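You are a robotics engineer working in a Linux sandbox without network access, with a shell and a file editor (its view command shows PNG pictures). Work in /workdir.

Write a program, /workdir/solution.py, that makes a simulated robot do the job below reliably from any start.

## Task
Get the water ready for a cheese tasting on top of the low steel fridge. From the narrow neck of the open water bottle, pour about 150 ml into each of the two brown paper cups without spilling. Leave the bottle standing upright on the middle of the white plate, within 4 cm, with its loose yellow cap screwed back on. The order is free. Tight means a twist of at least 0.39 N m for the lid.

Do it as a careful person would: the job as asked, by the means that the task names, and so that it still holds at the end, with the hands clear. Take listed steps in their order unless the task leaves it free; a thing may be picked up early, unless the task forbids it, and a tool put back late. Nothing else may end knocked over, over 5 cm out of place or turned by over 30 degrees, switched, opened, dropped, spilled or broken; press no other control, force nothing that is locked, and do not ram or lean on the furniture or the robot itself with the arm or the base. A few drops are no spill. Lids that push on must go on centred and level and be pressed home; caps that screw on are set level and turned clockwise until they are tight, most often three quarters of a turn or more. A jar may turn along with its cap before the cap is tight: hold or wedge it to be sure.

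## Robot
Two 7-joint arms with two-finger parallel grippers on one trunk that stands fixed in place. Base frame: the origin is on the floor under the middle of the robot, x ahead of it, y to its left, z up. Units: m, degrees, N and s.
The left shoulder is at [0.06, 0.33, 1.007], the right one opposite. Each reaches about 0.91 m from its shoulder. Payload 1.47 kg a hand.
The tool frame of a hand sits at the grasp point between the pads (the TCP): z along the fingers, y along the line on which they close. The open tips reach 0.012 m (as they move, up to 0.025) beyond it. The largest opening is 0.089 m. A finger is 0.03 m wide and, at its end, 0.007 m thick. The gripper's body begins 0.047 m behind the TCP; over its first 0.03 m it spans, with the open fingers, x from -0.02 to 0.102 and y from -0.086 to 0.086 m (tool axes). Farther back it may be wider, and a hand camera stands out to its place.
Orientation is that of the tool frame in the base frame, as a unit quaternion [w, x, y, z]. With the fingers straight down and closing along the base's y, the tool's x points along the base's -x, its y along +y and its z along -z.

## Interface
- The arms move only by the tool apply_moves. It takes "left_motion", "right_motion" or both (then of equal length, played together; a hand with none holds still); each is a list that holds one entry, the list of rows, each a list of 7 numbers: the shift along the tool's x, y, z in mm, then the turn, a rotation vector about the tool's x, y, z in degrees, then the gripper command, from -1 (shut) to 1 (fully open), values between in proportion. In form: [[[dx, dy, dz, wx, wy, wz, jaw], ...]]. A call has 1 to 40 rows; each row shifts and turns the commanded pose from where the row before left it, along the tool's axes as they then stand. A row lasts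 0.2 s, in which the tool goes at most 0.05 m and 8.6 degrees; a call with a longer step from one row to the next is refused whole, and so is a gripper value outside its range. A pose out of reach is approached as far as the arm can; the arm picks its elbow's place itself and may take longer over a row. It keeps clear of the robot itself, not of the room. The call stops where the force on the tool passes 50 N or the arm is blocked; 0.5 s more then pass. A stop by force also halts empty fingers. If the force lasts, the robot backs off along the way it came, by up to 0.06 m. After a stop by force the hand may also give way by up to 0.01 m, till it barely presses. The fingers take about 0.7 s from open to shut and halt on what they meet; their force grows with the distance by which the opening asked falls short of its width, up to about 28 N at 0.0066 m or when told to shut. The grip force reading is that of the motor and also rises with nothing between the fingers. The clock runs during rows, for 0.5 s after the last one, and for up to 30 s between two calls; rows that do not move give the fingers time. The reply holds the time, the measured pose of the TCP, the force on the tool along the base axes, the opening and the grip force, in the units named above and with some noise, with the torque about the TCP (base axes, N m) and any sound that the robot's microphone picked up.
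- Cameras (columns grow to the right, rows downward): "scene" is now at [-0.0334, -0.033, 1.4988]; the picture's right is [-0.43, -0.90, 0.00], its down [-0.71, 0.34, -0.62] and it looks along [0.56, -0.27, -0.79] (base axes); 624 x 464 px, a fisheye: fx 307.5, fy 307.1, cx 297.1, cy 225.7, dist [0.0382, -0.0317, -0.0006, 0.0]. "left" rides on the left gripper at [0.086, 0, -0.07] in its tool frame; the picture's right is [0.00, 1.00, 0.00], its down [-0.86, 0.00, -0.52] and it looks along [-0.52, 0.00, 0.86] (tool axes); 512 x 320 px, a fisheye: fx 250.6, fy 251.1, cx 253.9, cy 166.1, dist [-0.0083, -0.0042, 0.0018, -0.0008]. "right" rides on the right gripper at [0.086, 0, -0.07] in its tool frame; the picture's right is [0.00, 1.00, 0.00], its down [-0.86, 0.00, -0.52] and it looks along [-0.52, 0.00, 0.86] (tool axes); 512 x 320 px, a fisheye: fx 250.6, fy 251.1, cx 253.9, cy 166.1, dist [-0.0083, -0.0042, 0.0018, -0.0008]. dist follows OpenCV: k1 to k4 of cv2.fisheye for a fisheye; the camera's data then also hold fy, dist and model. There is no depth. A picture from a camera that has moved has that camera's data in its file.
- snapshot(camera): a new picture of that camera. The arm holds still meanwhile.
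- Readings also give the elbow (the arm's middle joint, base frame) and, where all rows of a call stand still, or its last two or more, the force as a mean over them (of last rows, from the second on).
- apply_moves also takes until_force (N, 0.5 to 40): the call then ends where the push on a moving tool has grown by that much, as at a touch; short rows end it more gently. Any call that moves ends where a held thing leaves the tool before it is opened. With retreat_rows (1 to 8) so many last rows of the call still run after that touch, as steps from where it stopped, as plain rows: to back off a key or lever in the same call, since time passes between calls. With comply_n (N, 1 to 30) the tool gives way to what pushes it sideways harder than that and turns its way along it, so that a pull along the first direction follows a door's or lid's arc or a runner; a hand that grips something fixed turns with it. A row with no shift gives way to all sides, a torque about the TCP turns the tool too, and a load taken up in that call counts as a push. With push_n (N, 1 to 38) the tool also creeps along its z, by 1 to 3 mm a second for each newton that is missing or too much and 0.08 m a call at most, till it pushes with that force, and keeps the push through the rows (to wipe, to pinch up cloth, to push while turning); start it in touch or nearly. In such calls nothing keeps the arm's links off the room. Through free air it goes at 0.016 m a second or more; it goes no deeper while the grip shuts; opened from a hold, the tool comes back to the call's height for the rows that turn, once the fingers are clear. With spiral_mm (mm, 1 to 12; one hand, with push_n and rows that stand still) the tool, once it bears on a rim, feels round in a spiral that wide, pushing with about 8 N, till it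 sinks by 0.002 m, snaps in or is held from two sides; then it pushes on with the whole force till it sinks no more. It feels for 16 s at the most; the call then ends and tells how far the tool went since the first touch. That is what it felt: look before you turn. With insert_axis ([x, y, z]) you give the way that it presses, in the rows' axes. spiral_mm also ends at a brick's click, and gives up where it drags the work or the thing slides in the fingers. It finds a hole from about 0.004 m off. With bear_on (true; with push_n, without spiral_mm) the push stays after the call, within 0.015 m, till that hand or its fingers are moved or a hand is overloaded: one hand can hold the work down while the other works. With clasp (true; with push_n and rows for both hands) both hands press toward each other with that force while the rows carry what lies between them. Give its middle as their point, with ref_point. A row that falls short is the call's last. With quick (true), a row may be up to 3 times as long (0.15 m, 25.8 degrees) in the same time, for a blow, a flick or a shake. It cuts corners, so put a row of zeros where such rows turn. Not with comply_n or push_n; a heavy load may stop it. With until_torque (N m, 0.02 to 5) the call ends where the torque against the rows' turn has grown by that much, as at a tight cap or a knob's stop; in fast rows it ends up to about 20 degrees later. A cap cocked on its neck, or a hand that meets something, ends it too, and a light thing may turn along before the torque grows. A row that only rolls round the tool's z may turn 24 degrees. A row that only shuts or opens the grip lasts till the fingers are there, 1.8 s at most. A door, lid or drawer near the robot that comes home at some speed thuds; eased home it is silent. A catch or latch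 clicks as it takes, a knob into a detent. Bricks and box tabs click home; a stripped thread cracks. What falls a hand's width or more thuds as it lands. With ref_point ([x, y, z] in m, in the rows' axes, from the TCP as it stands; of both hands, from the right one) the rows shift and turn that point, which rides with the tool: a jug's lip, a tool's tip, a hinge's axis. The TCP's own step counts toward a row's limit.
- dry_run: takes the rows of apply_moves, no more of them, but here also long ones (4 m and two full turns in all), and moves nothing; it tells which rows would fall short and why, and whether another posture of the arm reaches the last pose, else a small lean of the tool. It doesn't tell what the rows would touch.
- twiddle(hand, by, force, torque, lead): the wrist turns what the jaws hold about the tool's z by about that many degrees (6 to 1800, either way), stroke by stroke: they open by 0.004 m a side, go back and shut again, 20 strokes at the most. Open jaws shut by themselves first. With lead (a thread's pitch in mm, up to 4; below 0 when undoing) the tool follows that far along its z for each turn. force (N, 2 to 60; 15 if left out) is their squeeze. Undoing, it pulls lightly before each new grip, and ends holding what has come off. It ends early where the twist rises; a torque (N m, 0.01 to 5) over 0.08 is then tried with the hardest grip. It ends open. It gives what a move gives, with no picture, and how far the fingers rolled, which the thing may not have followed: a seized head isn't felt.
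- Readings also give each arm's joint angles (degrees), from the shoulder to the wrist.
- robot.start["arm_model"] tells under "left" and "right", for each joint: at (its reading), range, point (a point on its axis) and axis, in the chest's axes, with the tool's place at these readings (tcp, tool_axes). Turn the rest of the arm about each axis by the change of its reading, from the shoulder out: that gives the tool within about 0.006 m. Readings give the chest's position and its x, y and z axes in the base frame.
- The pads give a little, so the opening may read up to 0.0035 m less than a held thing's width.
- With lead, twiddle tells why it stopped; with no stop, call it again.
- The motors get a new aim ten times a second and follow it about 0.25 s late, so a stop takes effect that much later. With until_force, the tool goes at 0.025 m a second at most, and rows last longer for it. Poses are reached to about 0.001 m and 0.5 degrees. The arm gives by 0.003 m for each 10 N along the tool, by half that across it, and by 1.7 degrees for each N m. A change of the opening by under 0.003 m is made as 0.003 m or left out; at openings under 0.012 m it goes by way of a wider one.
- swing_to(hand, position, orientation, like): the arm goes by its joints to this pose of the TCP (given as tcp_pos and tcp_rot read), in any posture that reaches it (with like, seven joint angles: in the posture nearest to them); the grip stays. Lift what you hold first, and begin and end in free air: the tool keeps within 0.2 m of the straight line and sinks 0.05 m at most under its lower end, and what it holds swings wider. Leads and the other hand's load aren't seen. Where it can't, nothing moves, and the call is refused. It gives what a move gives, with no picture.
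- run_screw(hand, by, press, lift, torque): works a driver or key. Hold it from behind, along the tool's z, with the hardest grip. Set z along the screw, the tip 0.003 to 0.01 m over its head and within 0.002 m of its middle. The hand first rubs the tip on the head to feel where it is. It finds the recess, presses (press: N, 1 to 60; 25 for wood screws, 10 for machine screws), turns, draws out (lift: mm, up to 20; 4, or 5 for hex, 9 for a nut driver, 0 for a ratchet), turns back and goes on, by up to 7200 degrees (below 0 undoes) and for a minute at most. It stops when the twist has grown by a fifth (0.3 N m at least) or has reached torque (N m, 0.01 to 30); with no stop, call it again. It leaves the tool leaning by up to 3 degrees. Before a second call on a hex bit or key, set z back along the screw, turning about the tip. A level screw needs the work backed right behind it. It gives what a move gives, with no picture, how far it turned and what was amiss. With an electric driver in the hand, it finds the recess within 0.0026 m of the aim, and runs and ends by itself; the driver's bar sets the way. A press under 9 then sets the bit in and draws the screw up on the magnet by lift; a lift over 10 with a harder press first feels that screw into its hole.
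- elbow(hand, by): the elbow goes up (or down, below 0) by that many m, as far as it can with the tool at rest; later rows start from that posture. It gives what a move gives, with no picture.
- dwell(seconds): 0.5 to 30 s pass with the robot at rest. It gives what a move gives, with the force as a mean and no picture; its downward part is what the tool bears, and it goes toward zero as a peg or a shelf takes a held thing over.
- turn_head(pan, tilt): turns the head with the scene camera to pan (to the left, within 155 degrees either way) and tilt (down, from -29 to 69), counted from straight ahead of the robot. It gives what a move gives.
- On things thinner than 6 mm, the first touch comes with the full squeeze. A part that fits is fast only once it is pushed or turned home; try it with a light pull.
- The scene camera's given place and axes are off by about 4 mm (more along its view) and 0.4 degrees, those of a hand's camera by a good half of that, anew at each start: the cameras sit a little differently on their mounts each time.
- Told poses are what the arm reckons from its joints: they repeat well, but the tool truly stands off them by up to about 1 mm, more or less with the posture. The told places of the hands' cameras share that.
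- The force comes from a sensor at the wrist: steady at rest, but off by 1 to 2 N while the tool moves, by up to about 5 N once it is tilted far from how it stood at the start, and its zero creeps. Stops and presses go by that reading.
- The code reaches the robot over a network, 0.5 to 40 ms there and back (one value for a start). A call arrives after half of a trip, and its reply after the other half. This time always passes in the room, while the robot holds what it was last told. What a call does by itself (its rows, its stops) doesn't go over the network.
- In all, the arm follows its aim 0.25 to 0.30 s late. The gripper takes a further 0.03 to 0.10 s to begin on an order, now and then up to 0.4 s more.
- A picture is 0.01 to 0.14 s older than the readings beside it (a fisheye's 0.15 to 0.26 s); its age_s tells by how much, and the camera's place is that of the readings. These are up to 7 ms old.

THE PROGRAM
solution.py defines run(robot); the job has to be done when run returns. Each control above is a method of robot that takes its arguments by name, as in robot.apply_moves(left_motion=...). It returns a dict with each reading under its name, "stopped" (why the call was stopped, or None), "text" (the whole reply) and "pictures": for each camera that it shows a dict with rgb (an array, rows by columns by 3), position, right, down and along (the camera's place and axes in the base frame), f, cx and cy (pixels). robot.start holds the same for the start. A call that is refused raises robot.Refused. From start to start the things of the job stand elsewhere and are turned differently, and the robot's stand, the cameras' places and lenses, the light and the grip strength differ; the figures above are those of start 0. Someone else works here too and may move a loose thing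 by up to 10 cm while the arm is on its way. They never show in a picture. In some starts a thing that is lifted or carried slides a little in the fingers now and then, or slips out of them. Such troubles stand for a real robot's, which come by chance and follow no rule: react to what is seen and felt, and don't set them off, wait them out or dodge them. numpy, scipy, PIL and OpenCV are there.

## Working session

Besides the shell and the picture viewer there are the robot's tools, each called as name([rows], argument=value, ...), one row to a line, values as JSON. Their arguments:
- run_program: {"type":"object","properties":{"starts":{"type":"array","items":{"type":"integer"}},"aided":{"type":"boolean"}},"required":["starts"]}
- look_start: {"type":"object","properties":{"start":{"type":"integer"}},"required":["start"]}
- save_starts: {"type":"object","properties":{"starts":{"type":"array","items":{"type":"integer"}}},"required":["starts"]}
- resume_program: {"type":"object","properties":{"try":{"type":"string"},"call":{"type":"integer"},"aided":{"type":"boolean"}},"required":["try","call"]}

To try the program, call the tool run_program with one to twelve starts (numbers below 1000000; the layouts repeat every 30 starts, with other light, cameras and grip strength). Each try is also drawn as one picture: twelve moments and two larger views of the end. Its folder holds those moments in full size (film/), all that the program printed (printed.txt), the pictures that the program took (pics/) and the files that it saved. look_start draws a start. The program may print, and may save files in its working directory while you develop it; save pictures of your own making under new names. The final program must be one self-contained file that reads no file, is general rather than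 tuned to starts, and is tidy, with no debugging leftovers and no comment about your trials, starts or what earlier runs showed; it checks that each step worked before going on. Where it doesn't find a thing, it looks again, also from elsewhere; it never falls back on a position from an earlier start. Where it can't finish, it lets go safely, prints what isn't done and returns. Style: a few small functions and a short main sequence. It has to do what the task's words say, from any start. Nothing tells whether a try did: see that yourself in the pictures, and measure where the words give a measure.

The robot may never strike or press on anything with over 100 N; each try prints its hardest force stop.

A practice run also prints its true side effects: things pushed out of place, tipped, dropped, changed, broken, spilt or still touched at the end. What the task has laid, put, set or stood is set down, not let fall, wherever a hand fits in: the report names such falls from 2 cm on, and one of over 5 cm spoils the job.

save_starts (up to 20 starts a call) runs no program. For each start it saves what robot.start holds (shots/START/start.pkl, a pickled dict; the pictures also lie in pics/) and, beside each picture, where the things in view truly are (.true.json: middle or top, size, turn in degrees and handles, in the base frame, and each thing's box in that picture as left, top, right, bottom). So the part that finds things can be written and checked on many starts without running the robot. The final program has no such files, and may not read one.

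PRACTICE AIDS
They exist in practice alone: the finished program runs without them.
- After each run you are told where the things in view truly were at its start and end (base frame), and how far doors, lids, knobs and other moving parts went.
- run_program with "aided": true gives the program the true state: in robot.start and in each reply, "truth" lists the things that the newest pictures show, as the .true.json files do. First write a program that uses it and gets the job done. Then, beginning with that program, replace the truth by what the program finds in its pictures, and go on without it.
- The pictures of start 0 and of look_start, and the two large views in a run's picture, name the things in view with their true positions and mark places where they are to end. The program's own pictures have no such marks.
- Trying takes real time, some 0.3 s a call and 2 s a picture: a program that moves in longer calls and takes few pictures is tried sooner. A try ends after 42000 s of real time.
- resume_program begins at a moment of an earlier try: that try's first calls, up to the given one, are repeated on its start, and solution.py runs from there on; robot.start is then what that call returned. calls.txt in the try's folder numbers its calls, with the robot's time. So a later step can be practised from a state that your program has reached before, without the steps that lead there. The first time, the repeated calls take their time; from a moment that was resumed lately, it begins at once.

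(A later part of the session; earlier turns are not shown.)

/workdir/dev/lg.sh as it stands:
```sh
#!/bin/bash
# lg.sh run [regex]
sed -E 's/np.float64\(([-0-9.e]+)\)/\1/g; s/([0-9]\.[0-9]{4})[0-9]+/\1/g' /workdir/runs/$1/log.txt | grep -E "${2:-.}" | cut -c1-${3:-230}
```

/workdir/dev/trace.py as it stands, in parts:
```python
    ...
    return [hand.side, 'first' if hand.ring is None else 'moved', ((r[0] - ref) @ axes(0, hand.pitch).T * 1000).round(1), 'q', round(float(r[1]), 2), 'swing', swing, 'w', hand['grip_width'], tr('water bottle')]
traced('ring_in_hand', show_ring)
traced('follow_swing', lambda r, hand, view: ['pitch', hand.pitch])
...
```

```bash
cd /workdir && for s in 11 77 81 89 20 63 70 72 61 68; do echo "== $s"; dev/lg.sh 016_start$s 'ring_in_hand.*swing 0|close_on|pour |water_in|WEIGHT|RAISED|GO F|follow_sw|choose right \([-0-9]' 400 | sed -E 's/ring_in_hand //; s/ swing 0//; s/\[\(\[[^]]*\], ([0-9]+), [-0-9.]+\)\]/tilt \1/; s/ q \[.*//; s/ from \[.*//; s/(left|right) \[[-0-9., ]*\] F/\1 F/' | awk '!s[$0]++' | cut -c1-110 | paste -sd'|' | sed -E 's/\[[0-9]+ ([0-9]+)s\]/\1/g; s/ +/ /g'; done
```

```text
== 11
40 close_on left F [-0.4, 0.6, 0.4] w 0.0555 23.5|40 left first [ 0.3 1.4 -1.5] q 0.65 w 0.0555 tilt 0|50 take_bottle 378 WEIGHT ml 409 left F [-0.4, 0.2, -4.0] w 0.0553 22.8|50 left moved [ 1.3 -0.3 -0.3] q 0.66 w 0.0553 tilt 0|83 close_on right F [0.7, 0.1, 0.3] w 0.0553 18.0|83 right first [-3.2 -0. 4.8] q 0.65 w 0.0553 tilt 0|95 take_bottle 393 WEIGHT ml 418 right F [0.3, -0.3, -4.1] w 0.0553 18.1|95 choose right (67.8665, -70) az 20 gap 39 spare 38|102 right moved [ 0. -0.8 0.6] q 0.65 w 0.0553 tilt 45|118 pour 90 left 303|120 water_in_cup 40 expected 90|120 right moved [-10.5 -0.8 -5.1] q 0.68 w 0.0553 tilt 40|120 fill_cup RAISED Trouble('the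 bottle has shifted in the hand')|132 right moved [-12.4 -0.5 -9.6] q 0.7 w 0.0553 tilt 8|132 follow_swing pitch 19|171 close_on right F [1.2, -1.4, 2.1] w 0.0555 17.1|171 right first [-1.6 -0.5 4.2] q 0.66 w 0.0555 tilt 0|183 take_bottle 340 WEIGHT ml 396 right F [-0.1, 0.0, -3.9] w 0.0555 17.9|183 choose right (62.6126, -85) az 20 gap 30 spare 28|190 water_in_cup 34 expected 90|190 right moved [-0.3 -0.5 0.3] q 0.66 w 0.0555 tilt 46|205 pour 73 left 268|208 water_in_cup 101 expected 107|208 right moved [-0.3 -0.3 0.3] q 0.67 w 0.0555 tilt 46|219 pour 40 left 228|222 water_in_cup 136 expected 140|222 right moved [-0.3 -0. 0.3] q 0.67 w 0.0555 tilt 46|230 pour 14 left 214|234 water_in_cup 145 expected 150|240 fill_cup WEIGHT ml 277 served 145|240 choose right (69.3124, -85) az 20 gap 46 spare 31|247 right moved [-5.1 -0.3 -0.9] q 0.65 w 0.0555 tilt 44|264 pour 90 left 124|267 water_in_cup 83 expected 90|267 right moved [-5.1 -0.5 -0.6] q 0.66 w 0.0555 tilt 44|279 pour 48 left 76|282 water_in_cup 133 expected 132|282 right moved [-4.7 -0.5 -0.6] q 0.66 w 0.0555 tilt 44|292 pour 17 left 59|295 water_in_cup 154 expected 150|301 fill_cup WEIGHT ml 130 served 154|314 close_on left F [-0.5, -0.2, 1.0] w 0.0315 21.2|319 right moved [-3.5 -0.3 -0.9] q 0.63 w 0.0555 tilt 2|344 choose RAISED Trouble('there is no free way for the right arm')|344 steady_bottle RAISED Trouble('there is no free way for the right arm')|391 survey RAISED Trouble("the bottle can't be found")|435 survey RAISED Trouble("the bottle can't be found")|477 survey RAISED Trouble("the bottle can't be found")|518 survey RAISED Trouble("the bottle can't be found")|560 survey RAISED Trouble("the bottle can't be found")|603 survey RAISED Trouble("the bottle can't be found")|644 survey RAISED Trouble("the bottle can't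 be found")|686 survey RAISED Trouble("the bottle can't be found")|691 GO FAILED give_up [0.002 0. ] [0.7069 0.0701 1.1509] left F [-0.9, -0.3, 1.3] w 0.0248 0.1
== 77
41 close_on left F [0.8, -0.6, 2.6] w 0.0562 16.8|41 left first [ 4.4 -0.6 -1.5] q 0.57 w 0.0562 tilt 0|52 take_bottle 389 WEIGHT ml 423 left F [0.0, -0.1, -4.1] w 0.0551 14.9|52 left moved [ -8.5 0.3 -12. ] q 0.7 w 0.0551 tilt 4|52 follow_swing pitch 13|91 close_on right F [-6.3, 1.8, 3.6] w 0.0554 16.9|91 right first [ 8.6 -2.2 -6.3] q 0.76 w 0.0554 tilt 1|103 take_bottle 387 WEIGHT ml 389 right F [-4.6, 0.7, -3.8] w 0.0554 16.5|103 choose right (45.2094, -85) az 20 gap 53 spare 33|111 right moved [-0.3 0. 0.3] q 0.73 w 0.0554 tilt 41|127 pour 90 left 297|130 water_in_cup 96 expected 90|130 right moved [-0.6 -0. 0.3] q 0.74 w 0.0554 tilt 40|141 pour 42 left 255|144 water_in_cup 135 expected 138|144 right moved [-0.6 0. 0.6] q 0.73 w 0.0554 tilt 40|152 pour 15 left 240|155 water_in_cup 156 expected 150|162 fill_cup WEIGHT ml 241 served 156|162 choose right (88.5506, -85) az 20 gap 67 spare 29|169 right moved [-6. 0.8 -6.3] q 0.73 w 0.0551 tilt 38|169 fill_cup RAISED Trouble('the bottle has shifted in the hand')|181 right moved [-5.1 0.6 -6.3] q 0.73 w 0.0551 tilt 2|181 follow_swing pitch 23|227 close_on right F [-6.5, -0.4, 3.3] w 0.0562 16.4|227 right first [10.1 -2.8 -6.3] q 0.75 w 0.0562 tilt 1|240 take_bottle 258 WEIGHT ml 284 right F [-4.8, 0.0, -2.8] w 0.0547 16.2|240 choose right (93.7596, -85) az 20 gap 57 spare 32|246 right moved [-5. 0.6 -0.9] q 0.75 w 0.0547 tilt 40|263 pour 90 left 168|266 water_in_cup 79 expected 90|266 right moved [-5. 0.9 -1.2] q 0.73 w 0.0547 tilt 40|279 pour 51 left 117|282 water_in_cup 122 expected 129|282 right moved [-5. 0.9 -0.6] q 0.74 w 0.0547 tilt 40|292 pour 28 left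 90|295 water_in_cup 149 expected 150|302 fill_cup WEIGHT ml 133 served 149|314 close_on left F [-0.1, 0.2, -0.4] w 0.0313 16.1|319 right moved [-14.9 0.6 -5.1] q 0.66 w 0.0544 tilt 6|319 follow_swing pitch 26|357 close_on right F [-5.8, 0.6, 2.1] w 0.0551 16.8|357 right first [17.5 -2.5 -8.1] q 0.52 w 0.0551 tilt 1|436 close_on left F [0.2, -0.1, 0.0] w 0.0565 17.0|446 take_bottle 103 WEIGHT ml 163 left F [-0.2, -0.3, -1.7] w 0.0551 16.3
== 81
42 close_on right F [-1.0, 1.4, 2.2] w 0.0556 24.4|42 right first [ 7. -1.1 -3.6] q 0.77 w 0.0556 tilt 0|53 take_bottle 387 WEIGHT ml 419 right F [-0.2, 0.1, -4.2] w 0.056 19.0|53 choose right (60.1574, -70) az 20 gap 35 spare 31|60 right moved [-9.2 0.6 -5.1] q 0.72 w 0.0552 tilt 37|60 fill_cup RAISED Trouble('the bottle has shifted in the hand')|72 right moved [-10.8 0.6 -5.1] q 0.73 w 0.0552 tilt 5|72 follow_swing pitch 23|109 close_on right F [-0.1, -1.7, 0.3] w 0.0556 17.0|109 right first [ 3.2 -1.1 -1.5] q 0.7 w 0.0556 tilt 0|120 take_bottle 397 WEIGHT ml 436 right F [-0.2, -0.3, -4.3] w 0.0552 17.2|120 choose right (34.9466, -85) az 20 gap 44 spare 33|128 right moved [ -6.3 -0. -10.5] q 0.71 w 0.0556 tilt 42|128 fill_cup RAISED Trouble('the bottle has shifted in the hand')|140 right moved [-7.9 0.6 -9.9] q 0.75 w 0.0552 tilt 3|140 follow_swing pitch 13|178 close_on right F [-0.9, -0.9, 2.1] w 0.0552 23.2|178 right first [ 6. -0.8 -2.4] q 0.66 w 0.0552 tilt 0|190 take_bottle 393 WEIGHT ml 432 right F [-0.2, -0.2, -4.3] w 0.0556 18.6|190 choose right (60.0028, -70) az 20 gap 39 spare 39|197 right moved [-0.6 -0.3 -1.8] q 0.66 w 0.0552 tilt 45|213 pour 90 left 303|216 water_in_cup 72 expected 90|216 right moved [-3.2 0. -3. ] q 0.66 w 0.0548 tilt 44|228 pour 54 left 250|230 water_in_cup 106 expected 126|230 right moved [-7. 0.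 -3.9] q 0.69 w 0.0548 tilt 42|230 fill_cup RAISED Trouble('the bottle has shifted in the hand')|242 right moved [-11.8 0. -15.9] q 0.66 w 0.0548 tilt 7|242 follow_swing pitch 16|280 close_on right F [-0.2, -0.8, 2.1] w 0.0556 20.6|280 right first [ 4.7 -1.1 -2.4] q 0.68 w 0.0556 tilt 0|292 take_bottle 287 WEIGHT ml 331 right F [-0.1, -0.1, -3.2] w 0.0556 20.2|292 choose right (45.0028, -85) az 20 gap 43 spare 30|299 water_in_cup 104 expected 126|299 right moved [ 0.3 0. -0.3] q 0.67 w 0.0556 tilt 45|310 pour 38 left 250|313 water_in_cup 136 expected 142|313 right moved [ 0.3 -0.3 -0. ] q 0.67 w 0.0556 tilt 46|321 pour 14 left 236|324 water_in_cup 149 expected 150|331 fill_cup WEIGHT ml 291 served 149|331 choose right (55.4408, -85) az 20 gap 49 spare 32|338 right moved [-6.3 -0.3 -1.5] q 0.71 w 0.0552 tilt 42|354 pour 90 left 146|358 water_in_cup 86 expected 90|358 right moved [-6.6 -0.3 -1.5] q 0.72 w 0.0552 tilt 43|370 pour 47 left 99|373 water_in_cup 129 expected 133|373 right moved [-10.5 -0.3 -3.9] q 0.72 w 0.0552 tilt 40|373 fill_cup RAISED Trouble('the bottle has shifted in the hand')|384 right moved [-12.4 0.3 -3. ] q 0.7 w 0.0552 tilt 8|384 follow_swing pitch 16|423 close_on right F [0.1, -0.9, 2.1] w 0.0556 20.5|423 right first [ 9.2 -0.3 -6.3] q 0.77 w 0.0556 tilt 0|435 take_bottle 109 WEIGHT ml 173 right F [0.2, -0.4, -1.7] w 0.0552 18.8|435 choose right (5.4408, -85) az 20 gap 78 spare 23|441 water_in_cup 128 expected 133|441 right moved [-4.1 -1.1 -0.6] q 0.73 w 0.0552 tilt 40|451 pour 22 left 87|454 water_in_cup 152 expected 150|460 fill_cup WEIGHT ml 153 served 152|472 close_on left F [-0.5, -0.1, 0.3] w 0.0316 21.9|478 right moved [-5.7 0. 0. ] q 0.79 w 0.0548 tilt 1|513 close_on right F [0.1, -0.3, 0.2] w 0.0556 23.6|513 right first [19. -2.5 -8.4] q 0.49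 w 0.0556 tilt 1
== 89
42 close_on right F [0.9, 2.0, 2.7] w 0.056 16.8|42 right first [ 0.3 -1.9 -1.2] q 0.81 w 0.056 tilt 0|53 take_bottle 369 WEIGHT ml 385 right F [0.0, 0.0, -3.8] w 0.056 17.0|53 choose right (40.1730, -85) az 20 gap 29 spare 29|61 right moved [-4.7 0.6 -3.3] q 0.72 w 0.056 tilt 39|78 pour 90 left 279|80 water_in_cup 88 expected 90|80 right moved [-4.4 0.3 -3.6] q 0.73 w 0.056 tilt 39|92 pour 46 left 233|95 water_in_cup 129 expected 134|95 right moved [-5. 0.3 -3. ] q 0.71 w 0.056 tilt 39|104 pour 21 left 212|107 water_in_cup 152 expected 150|114 fill_cup WEIGHT ml 220 served 152|114 choose right (52.2956, -85) az 20 gap 30 spare 29|120 right moved [-4.7 0.3 -3.9] q 0.76 w 0.056 tilt 39|137 pour 90 left 122|140 water_in_cup 86 expected 90|140 right moved [-4.7 0.6 -3.9] q 0.76 w 0.056 tilt 39|152 pour 47 left 76|155 water_in_cup 135 expected 133|155 right moved [-4.7 0.6 -3.9] q 0.76 w 0.056 tilt 39|164 pour 15 left 60|167 water_in_cup 154 expected 150|173 fill_cup WEIGHT ml 81 served 154|185 close_on left F [0.3, 0.4, 0.2] w 0.0315 18.9|190 right moved [-7.2 0.6 -5.4] q 0.73 w 0.056 tilt 4|190 follow_swing pitch 23|232 close_on right F [0.5, -0.4, 2.1] w 0.0548 23.5|232 right first [ 4.8 0.3 -1.8] q 0.54 w 0.0548 tilt 1
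== 20
41 close_on right F [-2.2, -1.0, 3.4] w 0.0547 16.4|41 right first [ 8. -2.4 -3. ] q 0.63 w 0.0547 tilt 1|51 take_bottle 401 WEIGHT ml 377 right F [-1.3, -1.2, -3.7] w 0.0547 17.3|51 choose right (48.2931, -85) az 20 gap 60 spare 27|59 right moved [-0.6 0.3 0.3] q 0.64 w 0.0547 tilt 46|75 pour 90 left 311|78 water_in_cup 80 expected 90|78 right moved [-0.3 -0. 0.3] q 0.65 w 0.0547 tilt 46|91 pour 50 left 261|94 water_in_cup 124 expected 130|94 right moved [-0.3 0. 0.3] q 0.65 w 0.0547 tilt 46|104 pour 26 left 235|107 water_in_cup 145 expected 150|115 fill_cup WEIGHT ml 203 served 145|115 choose right (74.5983, -85) az 20 gap 64 spare 33|121 right moved [-1. 0.5 0.3] q 0.64 w 0.0547 tilt 46|138 pour 90 left 145|141 water_in_cup 102 expected 90|141 right moved [-1.3 0.3 -0. ] q 0.65 w 0.0547 tilt 46|152 pour 39 left 106|156 water_in_cup 136 expected 141|156 right moved [-1.3 0.5 -0. ] q 0.65 w 0.0547 tilt 46|164 pour 14 left 92|167 water_in_cup 149 expected 150|174 fill_cup WEIGHT ml 92 served 149|186 close_on left F [0.8, 0.1, 0.0] w 0.0312 27.3|191 right moved [-0. -0. -0.] q 0.64 w 0.0547 tilt 1|224 close_on right F [-1.0, -1.0, 0.4] w 0.0536 16.2|224 right first [17.4 -3.2 -9.3] q 0.51 w 0.0536 tilt 0
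== 63
41 close_on right F [0.3, 0.5, 0.0] w 0.0561 16.2|41 right first [ 4.4 -1.4 -2.1] q 0.72 w 0.0561 tilt 0|50 take_bottle 377 WEIGHT ml 411 right F [0.0, -0.1, -4.0] w 0.0561 15.9|50 choose right (14.6573, -70) az 20 gap 15 spare 19|58 right moved [-0.3 -0.3 0.6] q 0.74 w 0.0561 tilt 40|75 pour 90 left 287|77 water_in_cup 88 expected 90|77 right moved [-0.3 0. 0.6] q 0.76 w 0.0561 tilt 40|88 pour 46 left 241|91 water_in_cup 135 expected 134|91 right moved [-0. -0.6 0.6] q 0.75 w 0.0561 tilt 40|99 pour 15 left 226|102 water_in_cup 150 expected 150|108 fill_cup WEIGHT ml 263 served 150|108 choose right (73.8748, -85) az 20 gap 66 spare 30|115 right moved [-1.3 -0.8 0.9] q 0.76 w 0.0561 tilt 40|132 pour 90 left 136|135 water_in_cup 85 expected 90|135 right moved [-1.3 -0.3 0.3] q 0.75 w 0.0561 tilt 40|147 pour 48 left 88|150 water_in_cup 126 expected 132|150 right moved [-1.3 0. 0.9] q 0.75 w 0.0561 tilt 40|160 pour 24 left 64|163 water_in_cup 154 expected 150|169 fill_cup WEIGHT ml 109 served 154|181 close_on left F [-0.1, -0.1, -0.2] w 0.0313 16.6|187 right moved [-0.6 0. 0.3] q 0.79 w 0.0561 tilt 0|225 close_on right F [0.5, -0.7, 0.2] w 0.0551 18.2|225 right first [11.1 -0.8 -5.4] q 0.53 w 0.0551 tilt 0
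== 70
40 close_on right F [-0.9, 0.8, 0.2] w 0.0557 22.2|40 right first [ 3.8 -1.7 1.5] q 0.6 w 0.0557 tilt 0|49 take_bottle 377 WEIGHT ml 432 right F [-0.5, -0.1, -4.3] w 0.055 22.2|49 choose right (7.6099, -70) az 20 gap 54 spare 17|58 right moved [ 0.6 -0.6 -0.9] q 0.58 w 0.0557 tilt 46|74 pour 90 left 287|76 water_in_cup 98 expected 90|76 right moved [ 0.6 -0.8 -0.6] q 0.58 w 0.0557 tilt 46|86 pour 41 left 246|89 water_in_cup 145 expected 139|96 fill_cup WEIGHT ml 293 served 145|96 choose right (7.0588, -85) az 20 gap 67 spare 16|103 right moved [-0.3 -0.6 -0.3] q 0.6 w 0.0557 tilt 46|120 pour 90 left 156|123 water_in_cup 91 expected 90|123 right moved [-0.6 -0.3 -0.3] q 0.62 w 0.056 tilt 46|134 pour 44 left 112|138 water_in_cup 128 expected 136|138 right moved [-0.6 -0.8 -0.3] q 0.61 w 0.056 tilt 46|147 pour 22 left 89|151 water_in_cup 154 expected 150|158 fill_cup WEIGHT ml 125 served 154|170 close_on left F [0.0, 0.6, 1.6] w 0.0317 22.0|175 right moved [ 0.3 -0. 0. ] q 0.62 w 0.056 tilt 0|212 close_on right F [-0.5, -0.5, 0.4] w 0.0547 16.8|212 right first [14. 0.3 -5.7] q 0.51 w 0.0547 tilt 1|249 GO FAILED screw_cap [ 0.002 56.412] [0.556 0.2484 1.1445] left F [-0.3, 0.4, 0.1] w 0.0506 0.0|249 screw_cap RAISED Trouble('the left arm did not get to its place')|287 close_on right F [-0.6, -0.2, -0.1] w 0.0541 15.9|287 right first [ 8. -0.8 -5.4] q 0.55 w 0.0541 tilt 0
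== 72
41 close_on left F [0.1, 1.9, 4.2] w 0.0553 16.5|41 left first [-1.9 -1.1 2.4] q 0.61 w 0.0553 tilt 0|51 take_bottle 359 WEIGHT ml 462 left F [-0.2, 0.0, -4.6] w 0.0553 16.3|51 left moved [ 0.6 0.8 -0.3] q 0.65 w 0.0553 tilt 1|84 close_on right F [0.2, -0.9, 2.7] w 0.0556 16.9|84 right first [ 7. -0.8 -3. ] q 0.63 w 0.0556 tilt 0|95 take_bottle 412 WEIGHT ml 406 right F [0.0, -0.2, -4.0] w 0.0553 16.6|95 choose right (31.7747, -85) az 20 gap 31 spare 28|101 right moved [0.6 0.8 0.6] q 0.62 w 0.0556 tilt 45|118 pour 90 left 322|120 water_in_cup 59 expected 90|120 right moved [-1.2 0.6 0.3] q 0.62 w 0.0553 tilt 44|134 pour 61 left 261|137 water_in_cup 114 expected 119|137 right moved [-1.6 1.1 0.3] q 0.62 w 0.0553 tilt 44|147 pour 33 left 228|150 water_in_cup 142 expected 147|156 fill_cup WEIGHT ml 220 served 142|156 choose right (94.3025, -85) az 20 gap 79 spare 32|164 right moved [-2.8 0. -1.2] q 0.63 w 0.0543 tilt 43|180 pour 90 left 138|183 water_in_cup 96 expected 90|183 right moved [-3.1 0.3 -1.2] q 0.63 w 0.0543 tilt 43|195 pour 42 left 96|198 water_in_cup 133 expected 138|198 right moved [-9.2 0. -3. ] q 0.67 w 0.0543 tilt 40|198 fill_cup RAISED Trouble('the bottle has shifted in the hand')|209 right moved [-16.9 0.8 -11.7] q 0.61 w 0.054 tilt 11|209 follow_swing pitch 22|248 close_on right F [-0.3, -0.4, 0.2] w 0.0556 16.3|248 right first [ 6. -0.3 -2.4] q 0.66 w 0.0556 tilt 0|259 take_bottle 112 WEIGHT ml 105 right F [-0.3, -0.1, -1.1] w 0.0553 15.7|259 choose right (98.8162, -85) az 20 gap 62 spare 30|267 water_in_cup 129 expected 138|267 right moved [-7. -0.5 -0.3] q 0.67 w 0.0553 tilt 43|276 pour 21 left 91|280 water_in_cup 143 expected 150|287 fill_cup WEIGHT ml 101 served 143|299 close_on left F [0.2, -0.1, -0.3] w 0.0316 22.2|304 right moved [-5.7 0.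 -0.9] q 0.69 w 0.0553 tilt 2|339 close_on right F [0.0, -0.5, 0.6] w 0.0543 18.4|339 right first [14.4 -0.3 -8.4] q 0.5 w 0.0543 tilt 0
== 61
41 close_on right F [1.3, -0.8, 2.1] w 0.0562 16.9|41 right first [1.9 0.8 1.5] q 0.62 w 0.0562 tilt 0|51 take_bottle 389 WEIGHT ml 436 right F [0.1, -0.1, -4.2] w 0.0562 17.6|51 choose right (61.1961, -85) az 20 gap 45 spare 33|60 right moved [ 0.3 -0.6 -0.3] q 0.62 w 0.0565 tilt 45|76 pour 90 left 299|80 water_in_cup 93 expected 90|80 right moved [-0.3 -0.3 -0. ] q 0.63 w 0.0565 tilt 46|91 pour 44 left 256|94 water_in_cup 111 expected 136|94 right moved [ 0.3 -0.6 -0.3] q 0.62 w 0.0565 tilt 46|104 pour 35 left 221|107 water_in_cup 152 expected 145|115 fill_cup WEIGHT ml 270 served 152|115 choose right (72.0601, -85) az 20 gap 64 spare 29|122 right moved [-0.3 -0.3 -0.3] q 0.62 w 0.0565 tilt 45|138 pour 90 left 131|141 water_in_cup 77 expected 90|141 right moved [ 0.3 -0.3 -0.3] q 0.63 w 0.0565 tilt 45|154 pour 51 left 80|158 water_in_cup 138 expected 129|158 right moved [-0.3 -0.3 -0.6] q 0.63 w 0.0565 tilt 45|166 pour 12 left 68|169 water_in_cup 150 expected 150|176 fill_cup WEIGHT ml 141 served 150|188 close_on left F [-0.3, -0.5, 0.6] w 0.0313 16.3|192 right moved [-0. -0.8 0. ] q 0.62 w 0.0565 tilt 0|230 close_on right F [0.2, 0.0, 0.0] w 0.0554 17.7|230 right first [ 8.6 3.6 -4.2] q 0.46 w 0.0554 tilt 1
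== 68
41 close_on right F [-3.9, -2.1, 2.7] w 0.056 23.2|41 right first [ 3.8 1.7 -0. ] q 0.74 w 0.056 tilt 1|51 take_bottle 420 WEIGHT ml 464 right F [-4.4, -1.3, -4.6] w 0.0557 22.6|51 choose right (40.3833, -85) az 20 gap 32 spare 33|59 right moved [ 0.6 -0.3 0. ] q 0.73 w 0.056 tilt 40|76 pour 90 left 330|79 water_in_cup 62 expected 90|79 right moved [ 0.6 -0.8 -0. ] q 0.75 w 0.0557 tilt 41|92 pour 59 left 271|95 water_in_cup 104 expected 121|95 right moved [-3.2 -0.3 -0.6] q 0.76 w 0.056 tilt 39|106 pour 38 left 233|108 water_in_cup 128 expected 142|108 right moved [-11. -0.3 -2.4] q 0.7 w 0.0557 tilt 36|108 fill_cup RAISED Trouble('the bottle has shifted in the hand')|120 right moved [-11.4 -0. -2.1] q 0.71 w 0.0557 tilt 7|120 follow_swing pitch 20|156 close_on right F [-4.1, -1.2, -0.3] w 0.056 20.5|156 right first [-2.2 1.4 3. ] q 0.65 w 0.056 tilt 0|168 take_bottle 268 WEIGHT ml 337 right F [-4.3, -1.7, -3.4] w 0.0557 17.5|168 choose right (45.0981, -85) az 20 gap 20 spare 30|176 water_in_cup 128 expected 142|176 right moved [-1.3 -0.6 -0.3] q 0.65 w 0.0557 tilt 46|185 pour 22 left 246|188 water_in_cup 136 expected 150|188 right moved [-1.6 -0. -0. ] q 0.65 w 0.0557 tilt 45|197 pour 14 left 232|200 water_in_cup 142 expected 150|207 fill_cup WEIGHT ml 284 served 142|207 choose right (75.8762, -85) az 20 gap 90 spare 31|214 right moved [-1.3 0.3 -0.3] q 0.67 w 0.0557 tilt 45|231 pour 90 left 142|234 water_in_cup 75 expected 90|234 right moved [-1. 0.3 -0.3] q 0.67 w 0.0557 tilt 45|247 pour 52 left 90|250 water_in_cup 129 expected 128|250 right moved [-10.7 -0. -4.2] q 0.71 w 0.0557 tilt 41|250 fill_cup RAISED Trouble('the bottle has shifted in the hand')|262 right moved [-11.1 -0.6 -3.6] q 0.73 w 0.0557 tilt 6|262 follow_swing pitch 16|300 close_on right F [-3.5,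 -0.6, 0.6] w 0.056 16.5|300 right first [1.6 2.2 2.7] q 0.62 w 0.056 tilt 1|312 take_bottle 128 WEIGHT ml 168 right F [-4.6, -1.4, -1.7] w 0.0557 17.8|312 choose right (70.7832, -85) az 20 gap 95 spare 31|320 water_in_cup 131 expected 128|320 right moved [-4.4 -0.8 -2.1] q 0.67 w 0.0557 tilt 45|329 pour 19 left 109|332 water_in_cup 131 expected 150|332 right moved [-4.7 -0.6 -1.5] q 0.65 w 0.0557 tilt 45|341 pour 19 left 91|345 water_in_cup 140 expected 150|345 right moved [-12.4 -0.6 -3.6] q 0.75 w 0.0547 tilt 42|345 fill_cup RAISED Trouble('the bottle has shifted in the hand')|357 right moved [-16.3 -1.4 -10.5] q 0.72 w 0.0547 tilt 6|357 follow_swing pitch 16|395 close_on right F [-4.4, -1.8, -0.4] w 0.056 16.8|395 right first [0.6 1.1 3.6] q 0.65 w 0.056 tilt 0|407 take_bottle 147 WEIGHT ml 187 right F [-4.2, -1.8, -1.9] w 0.056 16.9|407 choose right (75.7832, -85) az 20 gap 86 spare 30|414 water_in_cup 142 expected 150|421 fill_cup WEIGHT ml 177 served 142|434 close_on left F [0.0, -0.9, 0.5] w 0.0317 22.0|439 right moved [-6.9 -0. -3.6] q 0.68 w 0.0557 tilt 6|463 choose RAISED Trouble('there is no free way for the right arm')|463 steady_bottle RAISED Trouble('there is no free way for the right arm')|508 close_on left F [0.4, -0.5, 0.6] w 0.0317 22.0|514 choose RAISED Trouble('there is no free way for the right arm')|514 steady_bottle RAISED Trouble('there is no free way for the right arm')|538 GO FAILED survey [0.047 3.844] [ 0.48 -0.1 1.33] right F [-2.6, -1.1, -1.3] w 0.0888 0.2|538 survey RAISED Trouble('the right arm did not get to its place')|588 close_on left F [0.7, 0.0, 0.6] w 0.0317 21.9|604 close_on right F [-3.8, -1.0, 0.4] w 0.0557 21.1|604 right first [ 8.5 2.5 -2.7] q 0.53 w 0.0557 tilt 1
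```

```bash
cd /workdir && ls runs/016_start62 runs/016_start62/film runs/012_start0 runs/009_start30 runs/005_start1; sed -n 52,84p runs/016_start62/calls.txt | cut -c1-200; cat runs/016_start62/printed.txt | head -5
```

```text
runs/005_start1:
calls.txt
film
film.png
pics
printed.txt
solution.py

runs/009_start30:
calls.txt
film
film.png
pics
printed.txt
solution.py
survey.pkl
timing.txt

runs/012_start0:
calls.txt
film
film.png
pics
printed.txt
solution.py
survey2.pkl

runs/016_start62:
calls.txt
film
film.png
log.txt
pics
printed.txt
solution.py
state.pkl
views.pkl

runs/016_start62/film:
00_0s.png
01_31s.png
02_70s.png
03_120s.png
04_174s.png
05_214s.png
06_270s.png
07_354s.png
08_424s.png
09_467s.png
10_511s.png
11_543s.png
52 80.6 s dwell
53 82.3 s apply_moves
54 82.3 s snapshot
55 83.5 s apply_moves
56 85.0 s dwell
57 86.8 s apply_moves
58 86.8 s dry_run
59 91.6 s apply_moves
60 93.1 s dwell
61 94.9 s dry_run
62 101.2 s apply_moves
63 101.2 s snapshot
64 104.1 s apply_moves
65 112.6 s apply_moves
66 117.3 s apply_moves
67 120.2 s apply_moves
68 120.2 s snapshot
69 123.4 s apply_moves
70 130.9 s apply_moves
71 133.7 s apply_moves
72 133.7 s snapshot
73 136.9 s apply_moves
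74 141.6 s apply_moves
75 144.3 s apply_moves
76 144.3 s snapshot
77 150.4 s apply_moves
78 151.9 s dwell
79 154.2 s dry_run
80 157.6 s apply_moves
81 157.6 s dry_run
82 158.7 s apply_moves
83 160.0 s apply_moves
84 160.0 s dry_run
Starting afresh: the right arm did not get to its place.
Starting afresh: the bottle can't be found.
Starting afresh: the bottle can't be found.
Starting afresh: the bottle can't be found.
Starting afresh: the bottle can't be found.
```

```bash
cd /workdir && grep -n -i "grip\|jaw\|squeeze" dev/e[1-7].py dev/f[23].py | cut -c1-220 | head -50; for r in runs/00[3-8]_* runs/01[01]_*; do echo "== $r"; grep -i -m6 "force\|grip" $r/printed.txt | cut -c1-200; done
```

```text
dev/e1.py:31:        r=B.grip('right',w/0.0445-1); print(w,r['clock'],r['right_grip_width'],r['right_finger_force'],r['right_contact_force'])
dev/e1.py:38:    r=B.grip('right',1)
dev/e2.py:19:        r=B.grip('right',w/0.0445-1); print(w,r['clock'],r['right_grip_width'],r['right_finger_force'],r['right_contact_force'])
dev/e2.py:36:    r=B.grip('right',1)
dev/e3.py:16:    r=B.grip('right',0.05/0.0445-1); print(r['right_grip_width'],r['right_finger_force'])
dev/e3.py:38:    r=B.grip('right',1)
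dev/e4.py:21:    B.move('right',[(g,R)],step=0.015); B.grip('right',J(0.05)); print(st(B,'right')); B.snap('right')
dev/e4.py:24:    B.move('left',[(np.array([0.6,0.2,1.15]),Rl),(pc+[0,0,0.12],Rl)],jaw=J(0.052),step=0.04,turn=8); B.snap('left')
dev/e4.py:27:    B.grip('left',J(0.027)); print(st(B,'left')); B.snap('left')
dev/e6.py:20:    L.grip(0.027); print(st(L)); L.look()
dev/e6.py:24:    R.go(g.moved([-0.02,0,0.03]),g,speed=0.5); R.look(); R.grip(0.05); print(st(R)); R.look()
dev/e6.py:29:    L.grip(0.05); L.look(); R.look(); print(tr('lid'))
== runs/003_start1
left_contact_force: [-0.4, -0.2, 0.6]
left_grip_width: 0.0887
left_finger_force: 0.0
right_contact_force: [0.0, 0.1, -0.1]
right_grip_width: 0.0887
right_finger_force: 0.1
== runs/004_start1
== runs/005_start1
== runs/006_start1
left_contact_force: [-0.1, 0.0, -0.1]
left_mean force: [-0.12, 0.02, -0.03]
left_grip_width: 0.0887
left_finger_force: 0.0
right_contact_force: [0.3, -0.7, -4.3]
right_mean force: [0.49, -0.64, -4.4]
== runs/007_start4
== runs/008_start4
== runs/010_start4
== runs/011_start4
SET True (40.6, [0.4717, 0.0337, 1.1084], 'F', [-0.3, 0.6, 0.4], 'M', [-0.06, -0.01, 0.01], 'w', 0.0316, 16.5, "stopped in row 9 (left hand): the force on the tool changed by as much as was asked; the
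```

View /workdir/runs/016_start62/film.png

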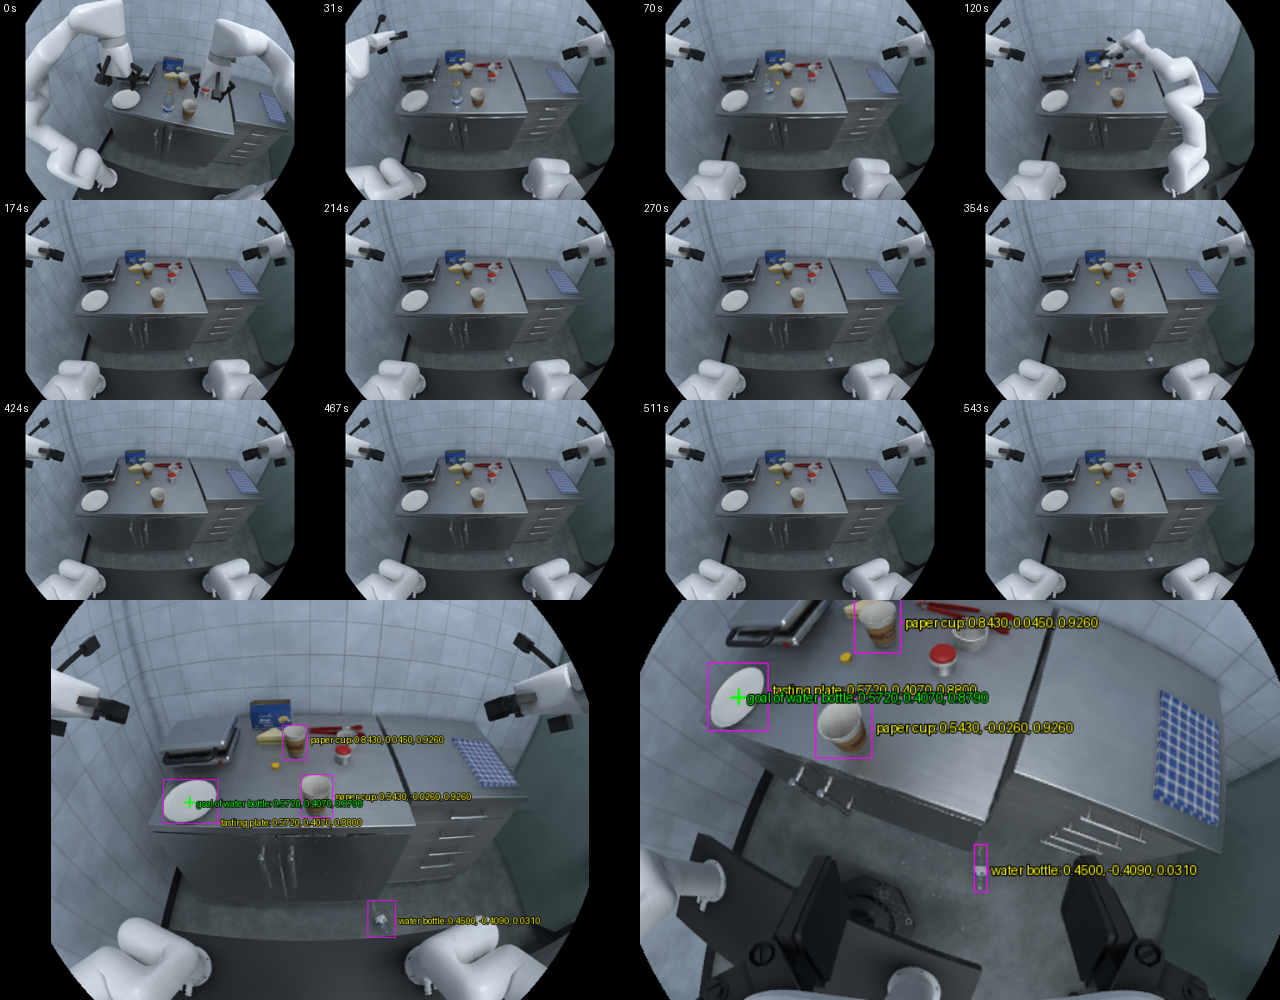

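```bash
cd /workdir && sed -n 22,41p dev/e1.py; cat runs/004_start1/printed.txt | cut -c1-200 | head -30; echo; sed -n 12,38p dev/e2.py; cat runs/005_start1/printed.txt | cut -c1-200 | head -40; cat runs/003_start1/printed.txt | head -60 | cut -c1-200; ls; ls /workdir/start0
```

```text
    r=B.move('right',[(g-0.12*R[:,2],R)]); print(list(r['pictures'].keys()))
    B.snap('right');B.snap('left');B.snap('scene')
    r=B.move('right',[(g-0.06*R[:,2],R)])
    B.snap('right');B.snap('left')
    r=B.move('right',[(g,R)],step=0.01); print(B.q('right'),r['right_contact_force'])
    B.snap('right');B.snap('left');B.snap('scene')
    for i in range(3):
        r=B.call('dwell',seconds=1); print(r['clock'],r['right_contact_force'],r['right_moment'])
    for w in [0.07,0.066,0.062,0.058]:
        r=B.grip('right',w/0.0445-1); print(w,r['clock'],r['right_grip_width'],r['right_finger_force'],r['right_contact_force'])
    r=B.move('right',[(g+[0,0,0.03],R)],step=0.01)
    B.snap('right');B.snap('left')
    for i in range(12):
        r=B.call('dwell',seconds=[0.5,0.5,1,1,2,2,5,5,10,10,30,30][i]); print(r['clock'],r['right_contact_force'],r['right_moment'],r['left_contact_force'])
    print(r['truth'])
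    r=B.move('right',[(g+[0,0,0.0],R)],step=0.005); print(r['right_contact_force'])
    r=B.grip('right',1)
    for i in range(3):
        r=B.call('dwell',seconds=1); print(r['clock'],r['right_contact_force'],r['right_moment'])
    r=B.move('right',[(g-0.1*R[:,2],R)])
False [ -25.7768    4.899   -11.3413  146.3117 -104.6189  -90.4163   27.5854]
True [ 46.2948 -11.3049  18.0955 147.3975  50.1133 -44.707  -29.6249]
[ 45.8 -11.4  18.8 147.2  50.9 -44.5 -29.9]
[]
[ 41.5  27.2  12.2 130.7  26.6 -61.6 -15.4] [0.5, -1.0, -0.6]
16.0 [0.2, -0.8, -0.4] [0.08, -0.01, 0.12]
17.5 [0.3, -0.7, -0.3] [0.08, 0.0, 0.12]
19.0 [0.5, -0.9, -0.4] [0.09, -0.01, 0.15]
0.07 20.0 0.07 0.1 [0.4, -0.9, -0.4]
0.066 20.7 0.0661 0.2 [0.4, -0.8, -0.4]
0.062 22.1 0.0619 0.6 [1.0, -1.8, -0.1]
0.058 23.6 0.0592 6.5 [0.4, -1.7, -0.4]
26.0 [0.4, -0.5, -4.4] [0.09, -0.01, 0.09] [-0.3, -0.1, 0.6]
27.0 [0.2, -0.6, -4.5] [0.09, -0.03, 0.1] [-0.3, 0.0, 0.4]
28.5 [0.2, -0.7, -4.4] [0.09, -0.01, 0.1] [-0.4, 0.1, 0.6]
30.1 [0.2, -0.8, -4.5] [0.1, -0.02, 0.12] [-0.2, 0.0, 0.6]
32.6 [0.4, -0.6, -4.3] [0.08, 0.01, 0.11] [-0.3, 0.0, 0.6]
35.1 [0.4, -0.5, -4.3] [0.08, 0.0, 0.1] [-0.4, -0.1, 0.5]
40.6 [0.4, -0.6, -4.4] [0.09, -0.02, 0.1] [-0.4, 0.1, 0.5]
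46.1 [0.5, -0.5, -4.3] [0.07, 0.0, 0.1] [-0.5, -0.1, 0.6]
56.6 [0.2, -0.5, -4.2] [0.07, 0.01, 0.09] [-0.3, 0.0, 0.6]
67.1 [0.5, -0.4, -4.5] [0.09, -0.02, 0.09] [-0.2, -0.2, 0.5]
97.6 [0.6, -0.4, -4.3] [0.07, 0.02, 0.11] [-0.4, 0.0, 0.6]
128.2 [0.5, -0.6, -4.3] [0.08, 0.01, 0.13] [-0.5, -0.1, 0.6]
[{'name': 'water bottle', 'centre': [0.523, 0.089, 1.007], 'size': [0.064, 0.064, 0.213], 'yaw': -17.0, 'tilt': 0, 'foot_top_z': [0.9, 1.114]}, {'name': 'paper cup', 'centre': [0.663, 0.03, 0.926], 's
[0.3, -0.7, -4.4]
132.6 [0.3, -0.8, 0.0] [0.07, 0.04, 0.15]
134.1 [0.5, -0.7, 0.0] [0.06, 0.04, 0.14]
135.6 [0.5, -0.7, -0.2] [0.07, 0.03, 0.15]

    q2,ok=AR.ik(p,R,np.radians([40,0,0,130,0,-60,0])); print(ok,np.degrees(q2))
    r=B.swing('right',p,R,np.degrees(q2))
    r=B.swing('left',pl,Rl,np.degrees(q))
    r=B.call('turn_head',pan=0,tilt=45)
    r=B.move('right',[(g-0.12*R[:,2],R),(g,R)],step=0.02)
    print('empty',weigh(B,'right',10))
    for w in [0.06,0.057,0.054,0.051]:
        r=B.grip('right',w/0.0445-1); print(w,r['clock'],r['right_grip_width'],r['right_finger_force'],r['right_contact_force'])
    r=B.move('right',[(g+[0,0,0.15],R)],step=0.02)
    print('held',weigh(B,'right',10)); B.snap('right')
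    P=lambda t:pour_pose(cup,60,30,t,10,hg)
    t0=0
    for t in [0,30,50,60,65,70,72,74,76,78,80,82,84,60,0]:
        ts=np.linspace(t0,t,max(2,int(abs(t-t0)/4)+1))[1:]; t0=t
        r=B.move('right',[P(x) for x in ts],step=0.03,turn=5)
        w=weigh(B,'right',6)
        print(t,B.last['clock'],w,B.q('right'),truth(B.last,'water bottle')[0]['tilt'],[l for l in B.last['text'].split('\n') if 'sound' in l or 'hear' in l])
        if t in (0,60,74,78,84): B.snap('right');B.snap('left')
        if t in (78,): B.snap('scene')
    print(truth(B.last,'water bottle'),truth(B.last,'paper cup'))
    print(B.last['text'][:300])
    r=B.move('right',[(g+[0,0,0.15],R)],step=0.02)
    print('held',weigh(B,'right',10)); B.snap('right')
    r=B.move('right',[(g,R)],step=0.02)
    r=B.grip('right',1)
    print('empty',weigh(B,'right',10))
    r=B.move('right',[(g-0.1*R[:,2],R)]); B.call('dwell',seconds=0.5); B.snap('right'); B.snap('scene')
True [  -0.331   29.72   -17.957   75.889   79.623  102.572 -108.744]
True [ 46.497 -11.038  17.872 147.607  49.737 -45.065 -29.216]
empty (array([ 0.17 , -0.99 , -0.27 ,  0.087, -0.003,  0.142]), np.float64(0.127))
0.06 22.2 0.0608 2.6 [1.0, -1.8, 0.2]
0.057 23.2 0.0589 8.2 [1.3, -1.5, 0.0]
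0.054 24.2 0.0576 12.9 [0.5, -1.7, 0.0]
0.051 25.7 0.0569 16.9 [0.3, -0.9, -0.4]
held (array([ 0.17 , -0.63 , -4.36 ,  0.095, -0.022,  0.092]), np.float64(0.08))
0 45.9 (array([ 0.333, -0.5  , -4.183,  0.078,  0.013,  0.093]), np.float64(0.107)) [ 23.   14.7   7.2 120.2   0.1 -35.   -2. ] 0 []
30 54.1 (array([ 0.333, -0.533, -3.917,  0.157, -0.003,  0.072]), np.float64(0.069)) [113.1   9.6 -86.1 117.5  16.3   7.3 -23.7] 30 []
50 61.8 (array([ 0.15 , -0.417, -4.083,  0.188, -0.065,  0.028]), np.float64(0.069)) [108.1  18.5 -85.2 111.4  12.1  28.6 -25.7] 50 []
60 69.0 (array([ 0.133, -0.083, -3.967,  0.15 , -0.073, -0.003]), np.float64(0.16)) [101.   23.1 -78.8 109.2  10.8  35.3 -26.9] 60 []
65 76.0 (array([ 0.267, -0.167, -4.067,  0.168, -0.058,  0.003]), np.float64(0.075)) [ 97.7  25.9 -75.8 107.6  10.3  38.8 -27.6] 65 []
70 83.1 (array([ 0.1  , -0.25 , -4.1  ,  0.167, -0.09 ,  0.005]), np.float64(0.058)) [ 94.3  29.1 -72.7 105.9   9.6  41.8 -28.5] 70 []
72 89.9 (array([ 0.217, -0.033, -4.217,  0.142, -0.08 , -0.012]), np.float64(0.09)) [ 93.4  29.9 -71.9 104.9   9.4  43.3 -28.7] 72 []
74 96.8 (array([ 0.383,  0.033, -4.017,  0.135, -0.043, -0.025]), np.float64(0.107)) [ 91.7  31.7 -70.7 102.5   9.1  46.6 -28.7] 74 []
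76 103.7 (array([ 0.35 , -0.283, -4.45 ,  0.167, -0.075, -0.003]), np.float64(0.05)) [ 91.1  31.9 -70.4 101.2   8.6  48.5 -29.5] 76 []
78 110.5 (array([ 0.15 , -0.133, -4.283,  0.14 , -0.088,  0.   ]), np.float64(0.134)) [ 90.2  33.  -69.9  99.1   8.   51.1 -29.8] 78 []
80 117.4 (array([ 0.35 , -0.083, -4.233,  0.13 , -0.057, -0.02 ]), np.float64(0.094)) [ 89.4  33.8 -69.6  97.1   7.3  53.8 -30.2] 80 []
82 124.2 (array([ 0.067, -0.017, -3.883,  0.098, -0.085, -0.01 ]), np.float64(0.107)) [ 87.8  34.9 -68.7  94.1   7.   57.5 -31. ] 82 []
84 131.1 (array([ 0.267,  0.2  , -3.45 ,  0.058, -0.048, -0.032]), np.float64(0.126)) [ 87.   35.8 -68.4  92.2   6.6  59.6 -30.9] 83 []
60 139.0 (array([ 0.033, -0.1  , -3.4  ,  0.153, -0.097,  0.002]), np.float64(0.058)) [100.5  22.9 -78.3 108.9  10.3  35.7 -27.2] 60 []
0 149.3 (array([ 0.133, -0.717, -3.5  ,  0.09 , -0.002,  0.12 ]), np.float64(0.082)) [ 26.1  14.4   3.8 120.2  -0.3 -34.3  -0.8] 0 []
[{'name': 'water bottle', 'centre': [0.65, 0.007, 1.111], 'size': [0.064, 0.064, 0.213], 'yaw': -17.0, 'tilt': 0, 'foot_top_z': [1.004, 1.218]}] [{'name': 'paper cup', 'centre': [0.663, 0.03, 0.926], 
taken
held (array([ 0.43 , -0.41 , -3.5  ,  0.079,  0.011,  0.1  ]), np.float64(0.1))
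empty (array([ 0.27 , -0.73 , -0.19 ,  0.074,  0.025,  0.133]), np.float64(0.083))
[{'name': 'water bottle', 'centre': [0.522, 0.086, 0.976], 'size': [0.064, 0.064, 0.213], 'yaw': -18.0, 'tilt': 0, 'foot_top_z': [0.87, 1.083]}, {'name': 'paper cup', 'centre': [0.663, 0.03, 0.926], '
False [ -25.7768    4.899   -11.3413  146.3117 -104.6189  -90.4163   27.5854]
clock: 5.2
left_tcp_pos: [0.3599, 0.27, 1.1]
left_tcp_rot: [0.405, 0.58, -0.405, 0.58]
left_contact_force: [-0.4, -0.2, 0.6]
left_moment: [0.08, 0.06, 0.07]
left_grip_width: 0.0887
left_finger_force: 0.0
left_joint angles: [67.3, -70.1, -82.1, 137.4, -151.6, -46.2, 76.9]
left_elbow: [0.0021, 0.602, 1.1141]
right_tcp_pos: [0.3626, -0.1484, 1.2536]
right_tcp_rot: [0.0, 0.001, 1.0, 0.0]
right_contact_force: [0.0, 0.1, -0.1]
right_moment: [-0.02, 0.0, -0.01]
right_grip_width: 0.0887
right_finger_force: 0.1
right_joint angles: [64.2, -14.7, -24.8, 81.6, -6.5, 111.7, -142.3]
right_elbow: [0.0678, -0.365, 1.303]
chest position: [-0.0, -0.0, 1.0071]
chest axes: [[1.0, 0.0, 0.0], [0.0, 1.0, 0.0], [0.0, 0.0, 1.0]]
head pan, tilt: [7.1, 32.2]
True [ 46.2948 -11.3049  18.0955 147.3975  50.1133 -44.707  -29.6249]
[ 44.4 -11.5  19.8 147.6  50.  -44.5 -29.2]
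['stopped', 'text', 'clock', 'left_tcp_pos', 'left_tcp_rot', 'left_contact_force', 'left_moment', 'left_grip_width', 'left_finger_force', 'left_joint angles', 'left_elbow', 'right_tcp_pos', 'right_tcp
Traceback (most recent call last):
  File "solution.py", line 101, in run
    r=B.move('right',[(g-0.12*R[:,2],R)]); print(r['text'], list(r['pictures'].keys()))
  File "solution.py", line 65, in move
    rows=s.rows(h,poses,jaw,step,turn)
  File "solution.py", line 53, in rows
    p,R=s.pose(h); out=[]
        ~~~~~~^^^
  File "solution.py", line 48, in pose
    def pose(s,h): return np.array(s.last[h+'_tcp_pos']),quat2mat(s.last[h+'_tcp_rot'])
                                   ~~~~~~^^^^^^^^^^^^^^
KeyError: 'right_tcp_pos'
__pycache__
dev
pics
runs
shots
solution.py
src
start0
state.pkl
view
views.pkl
pics
```

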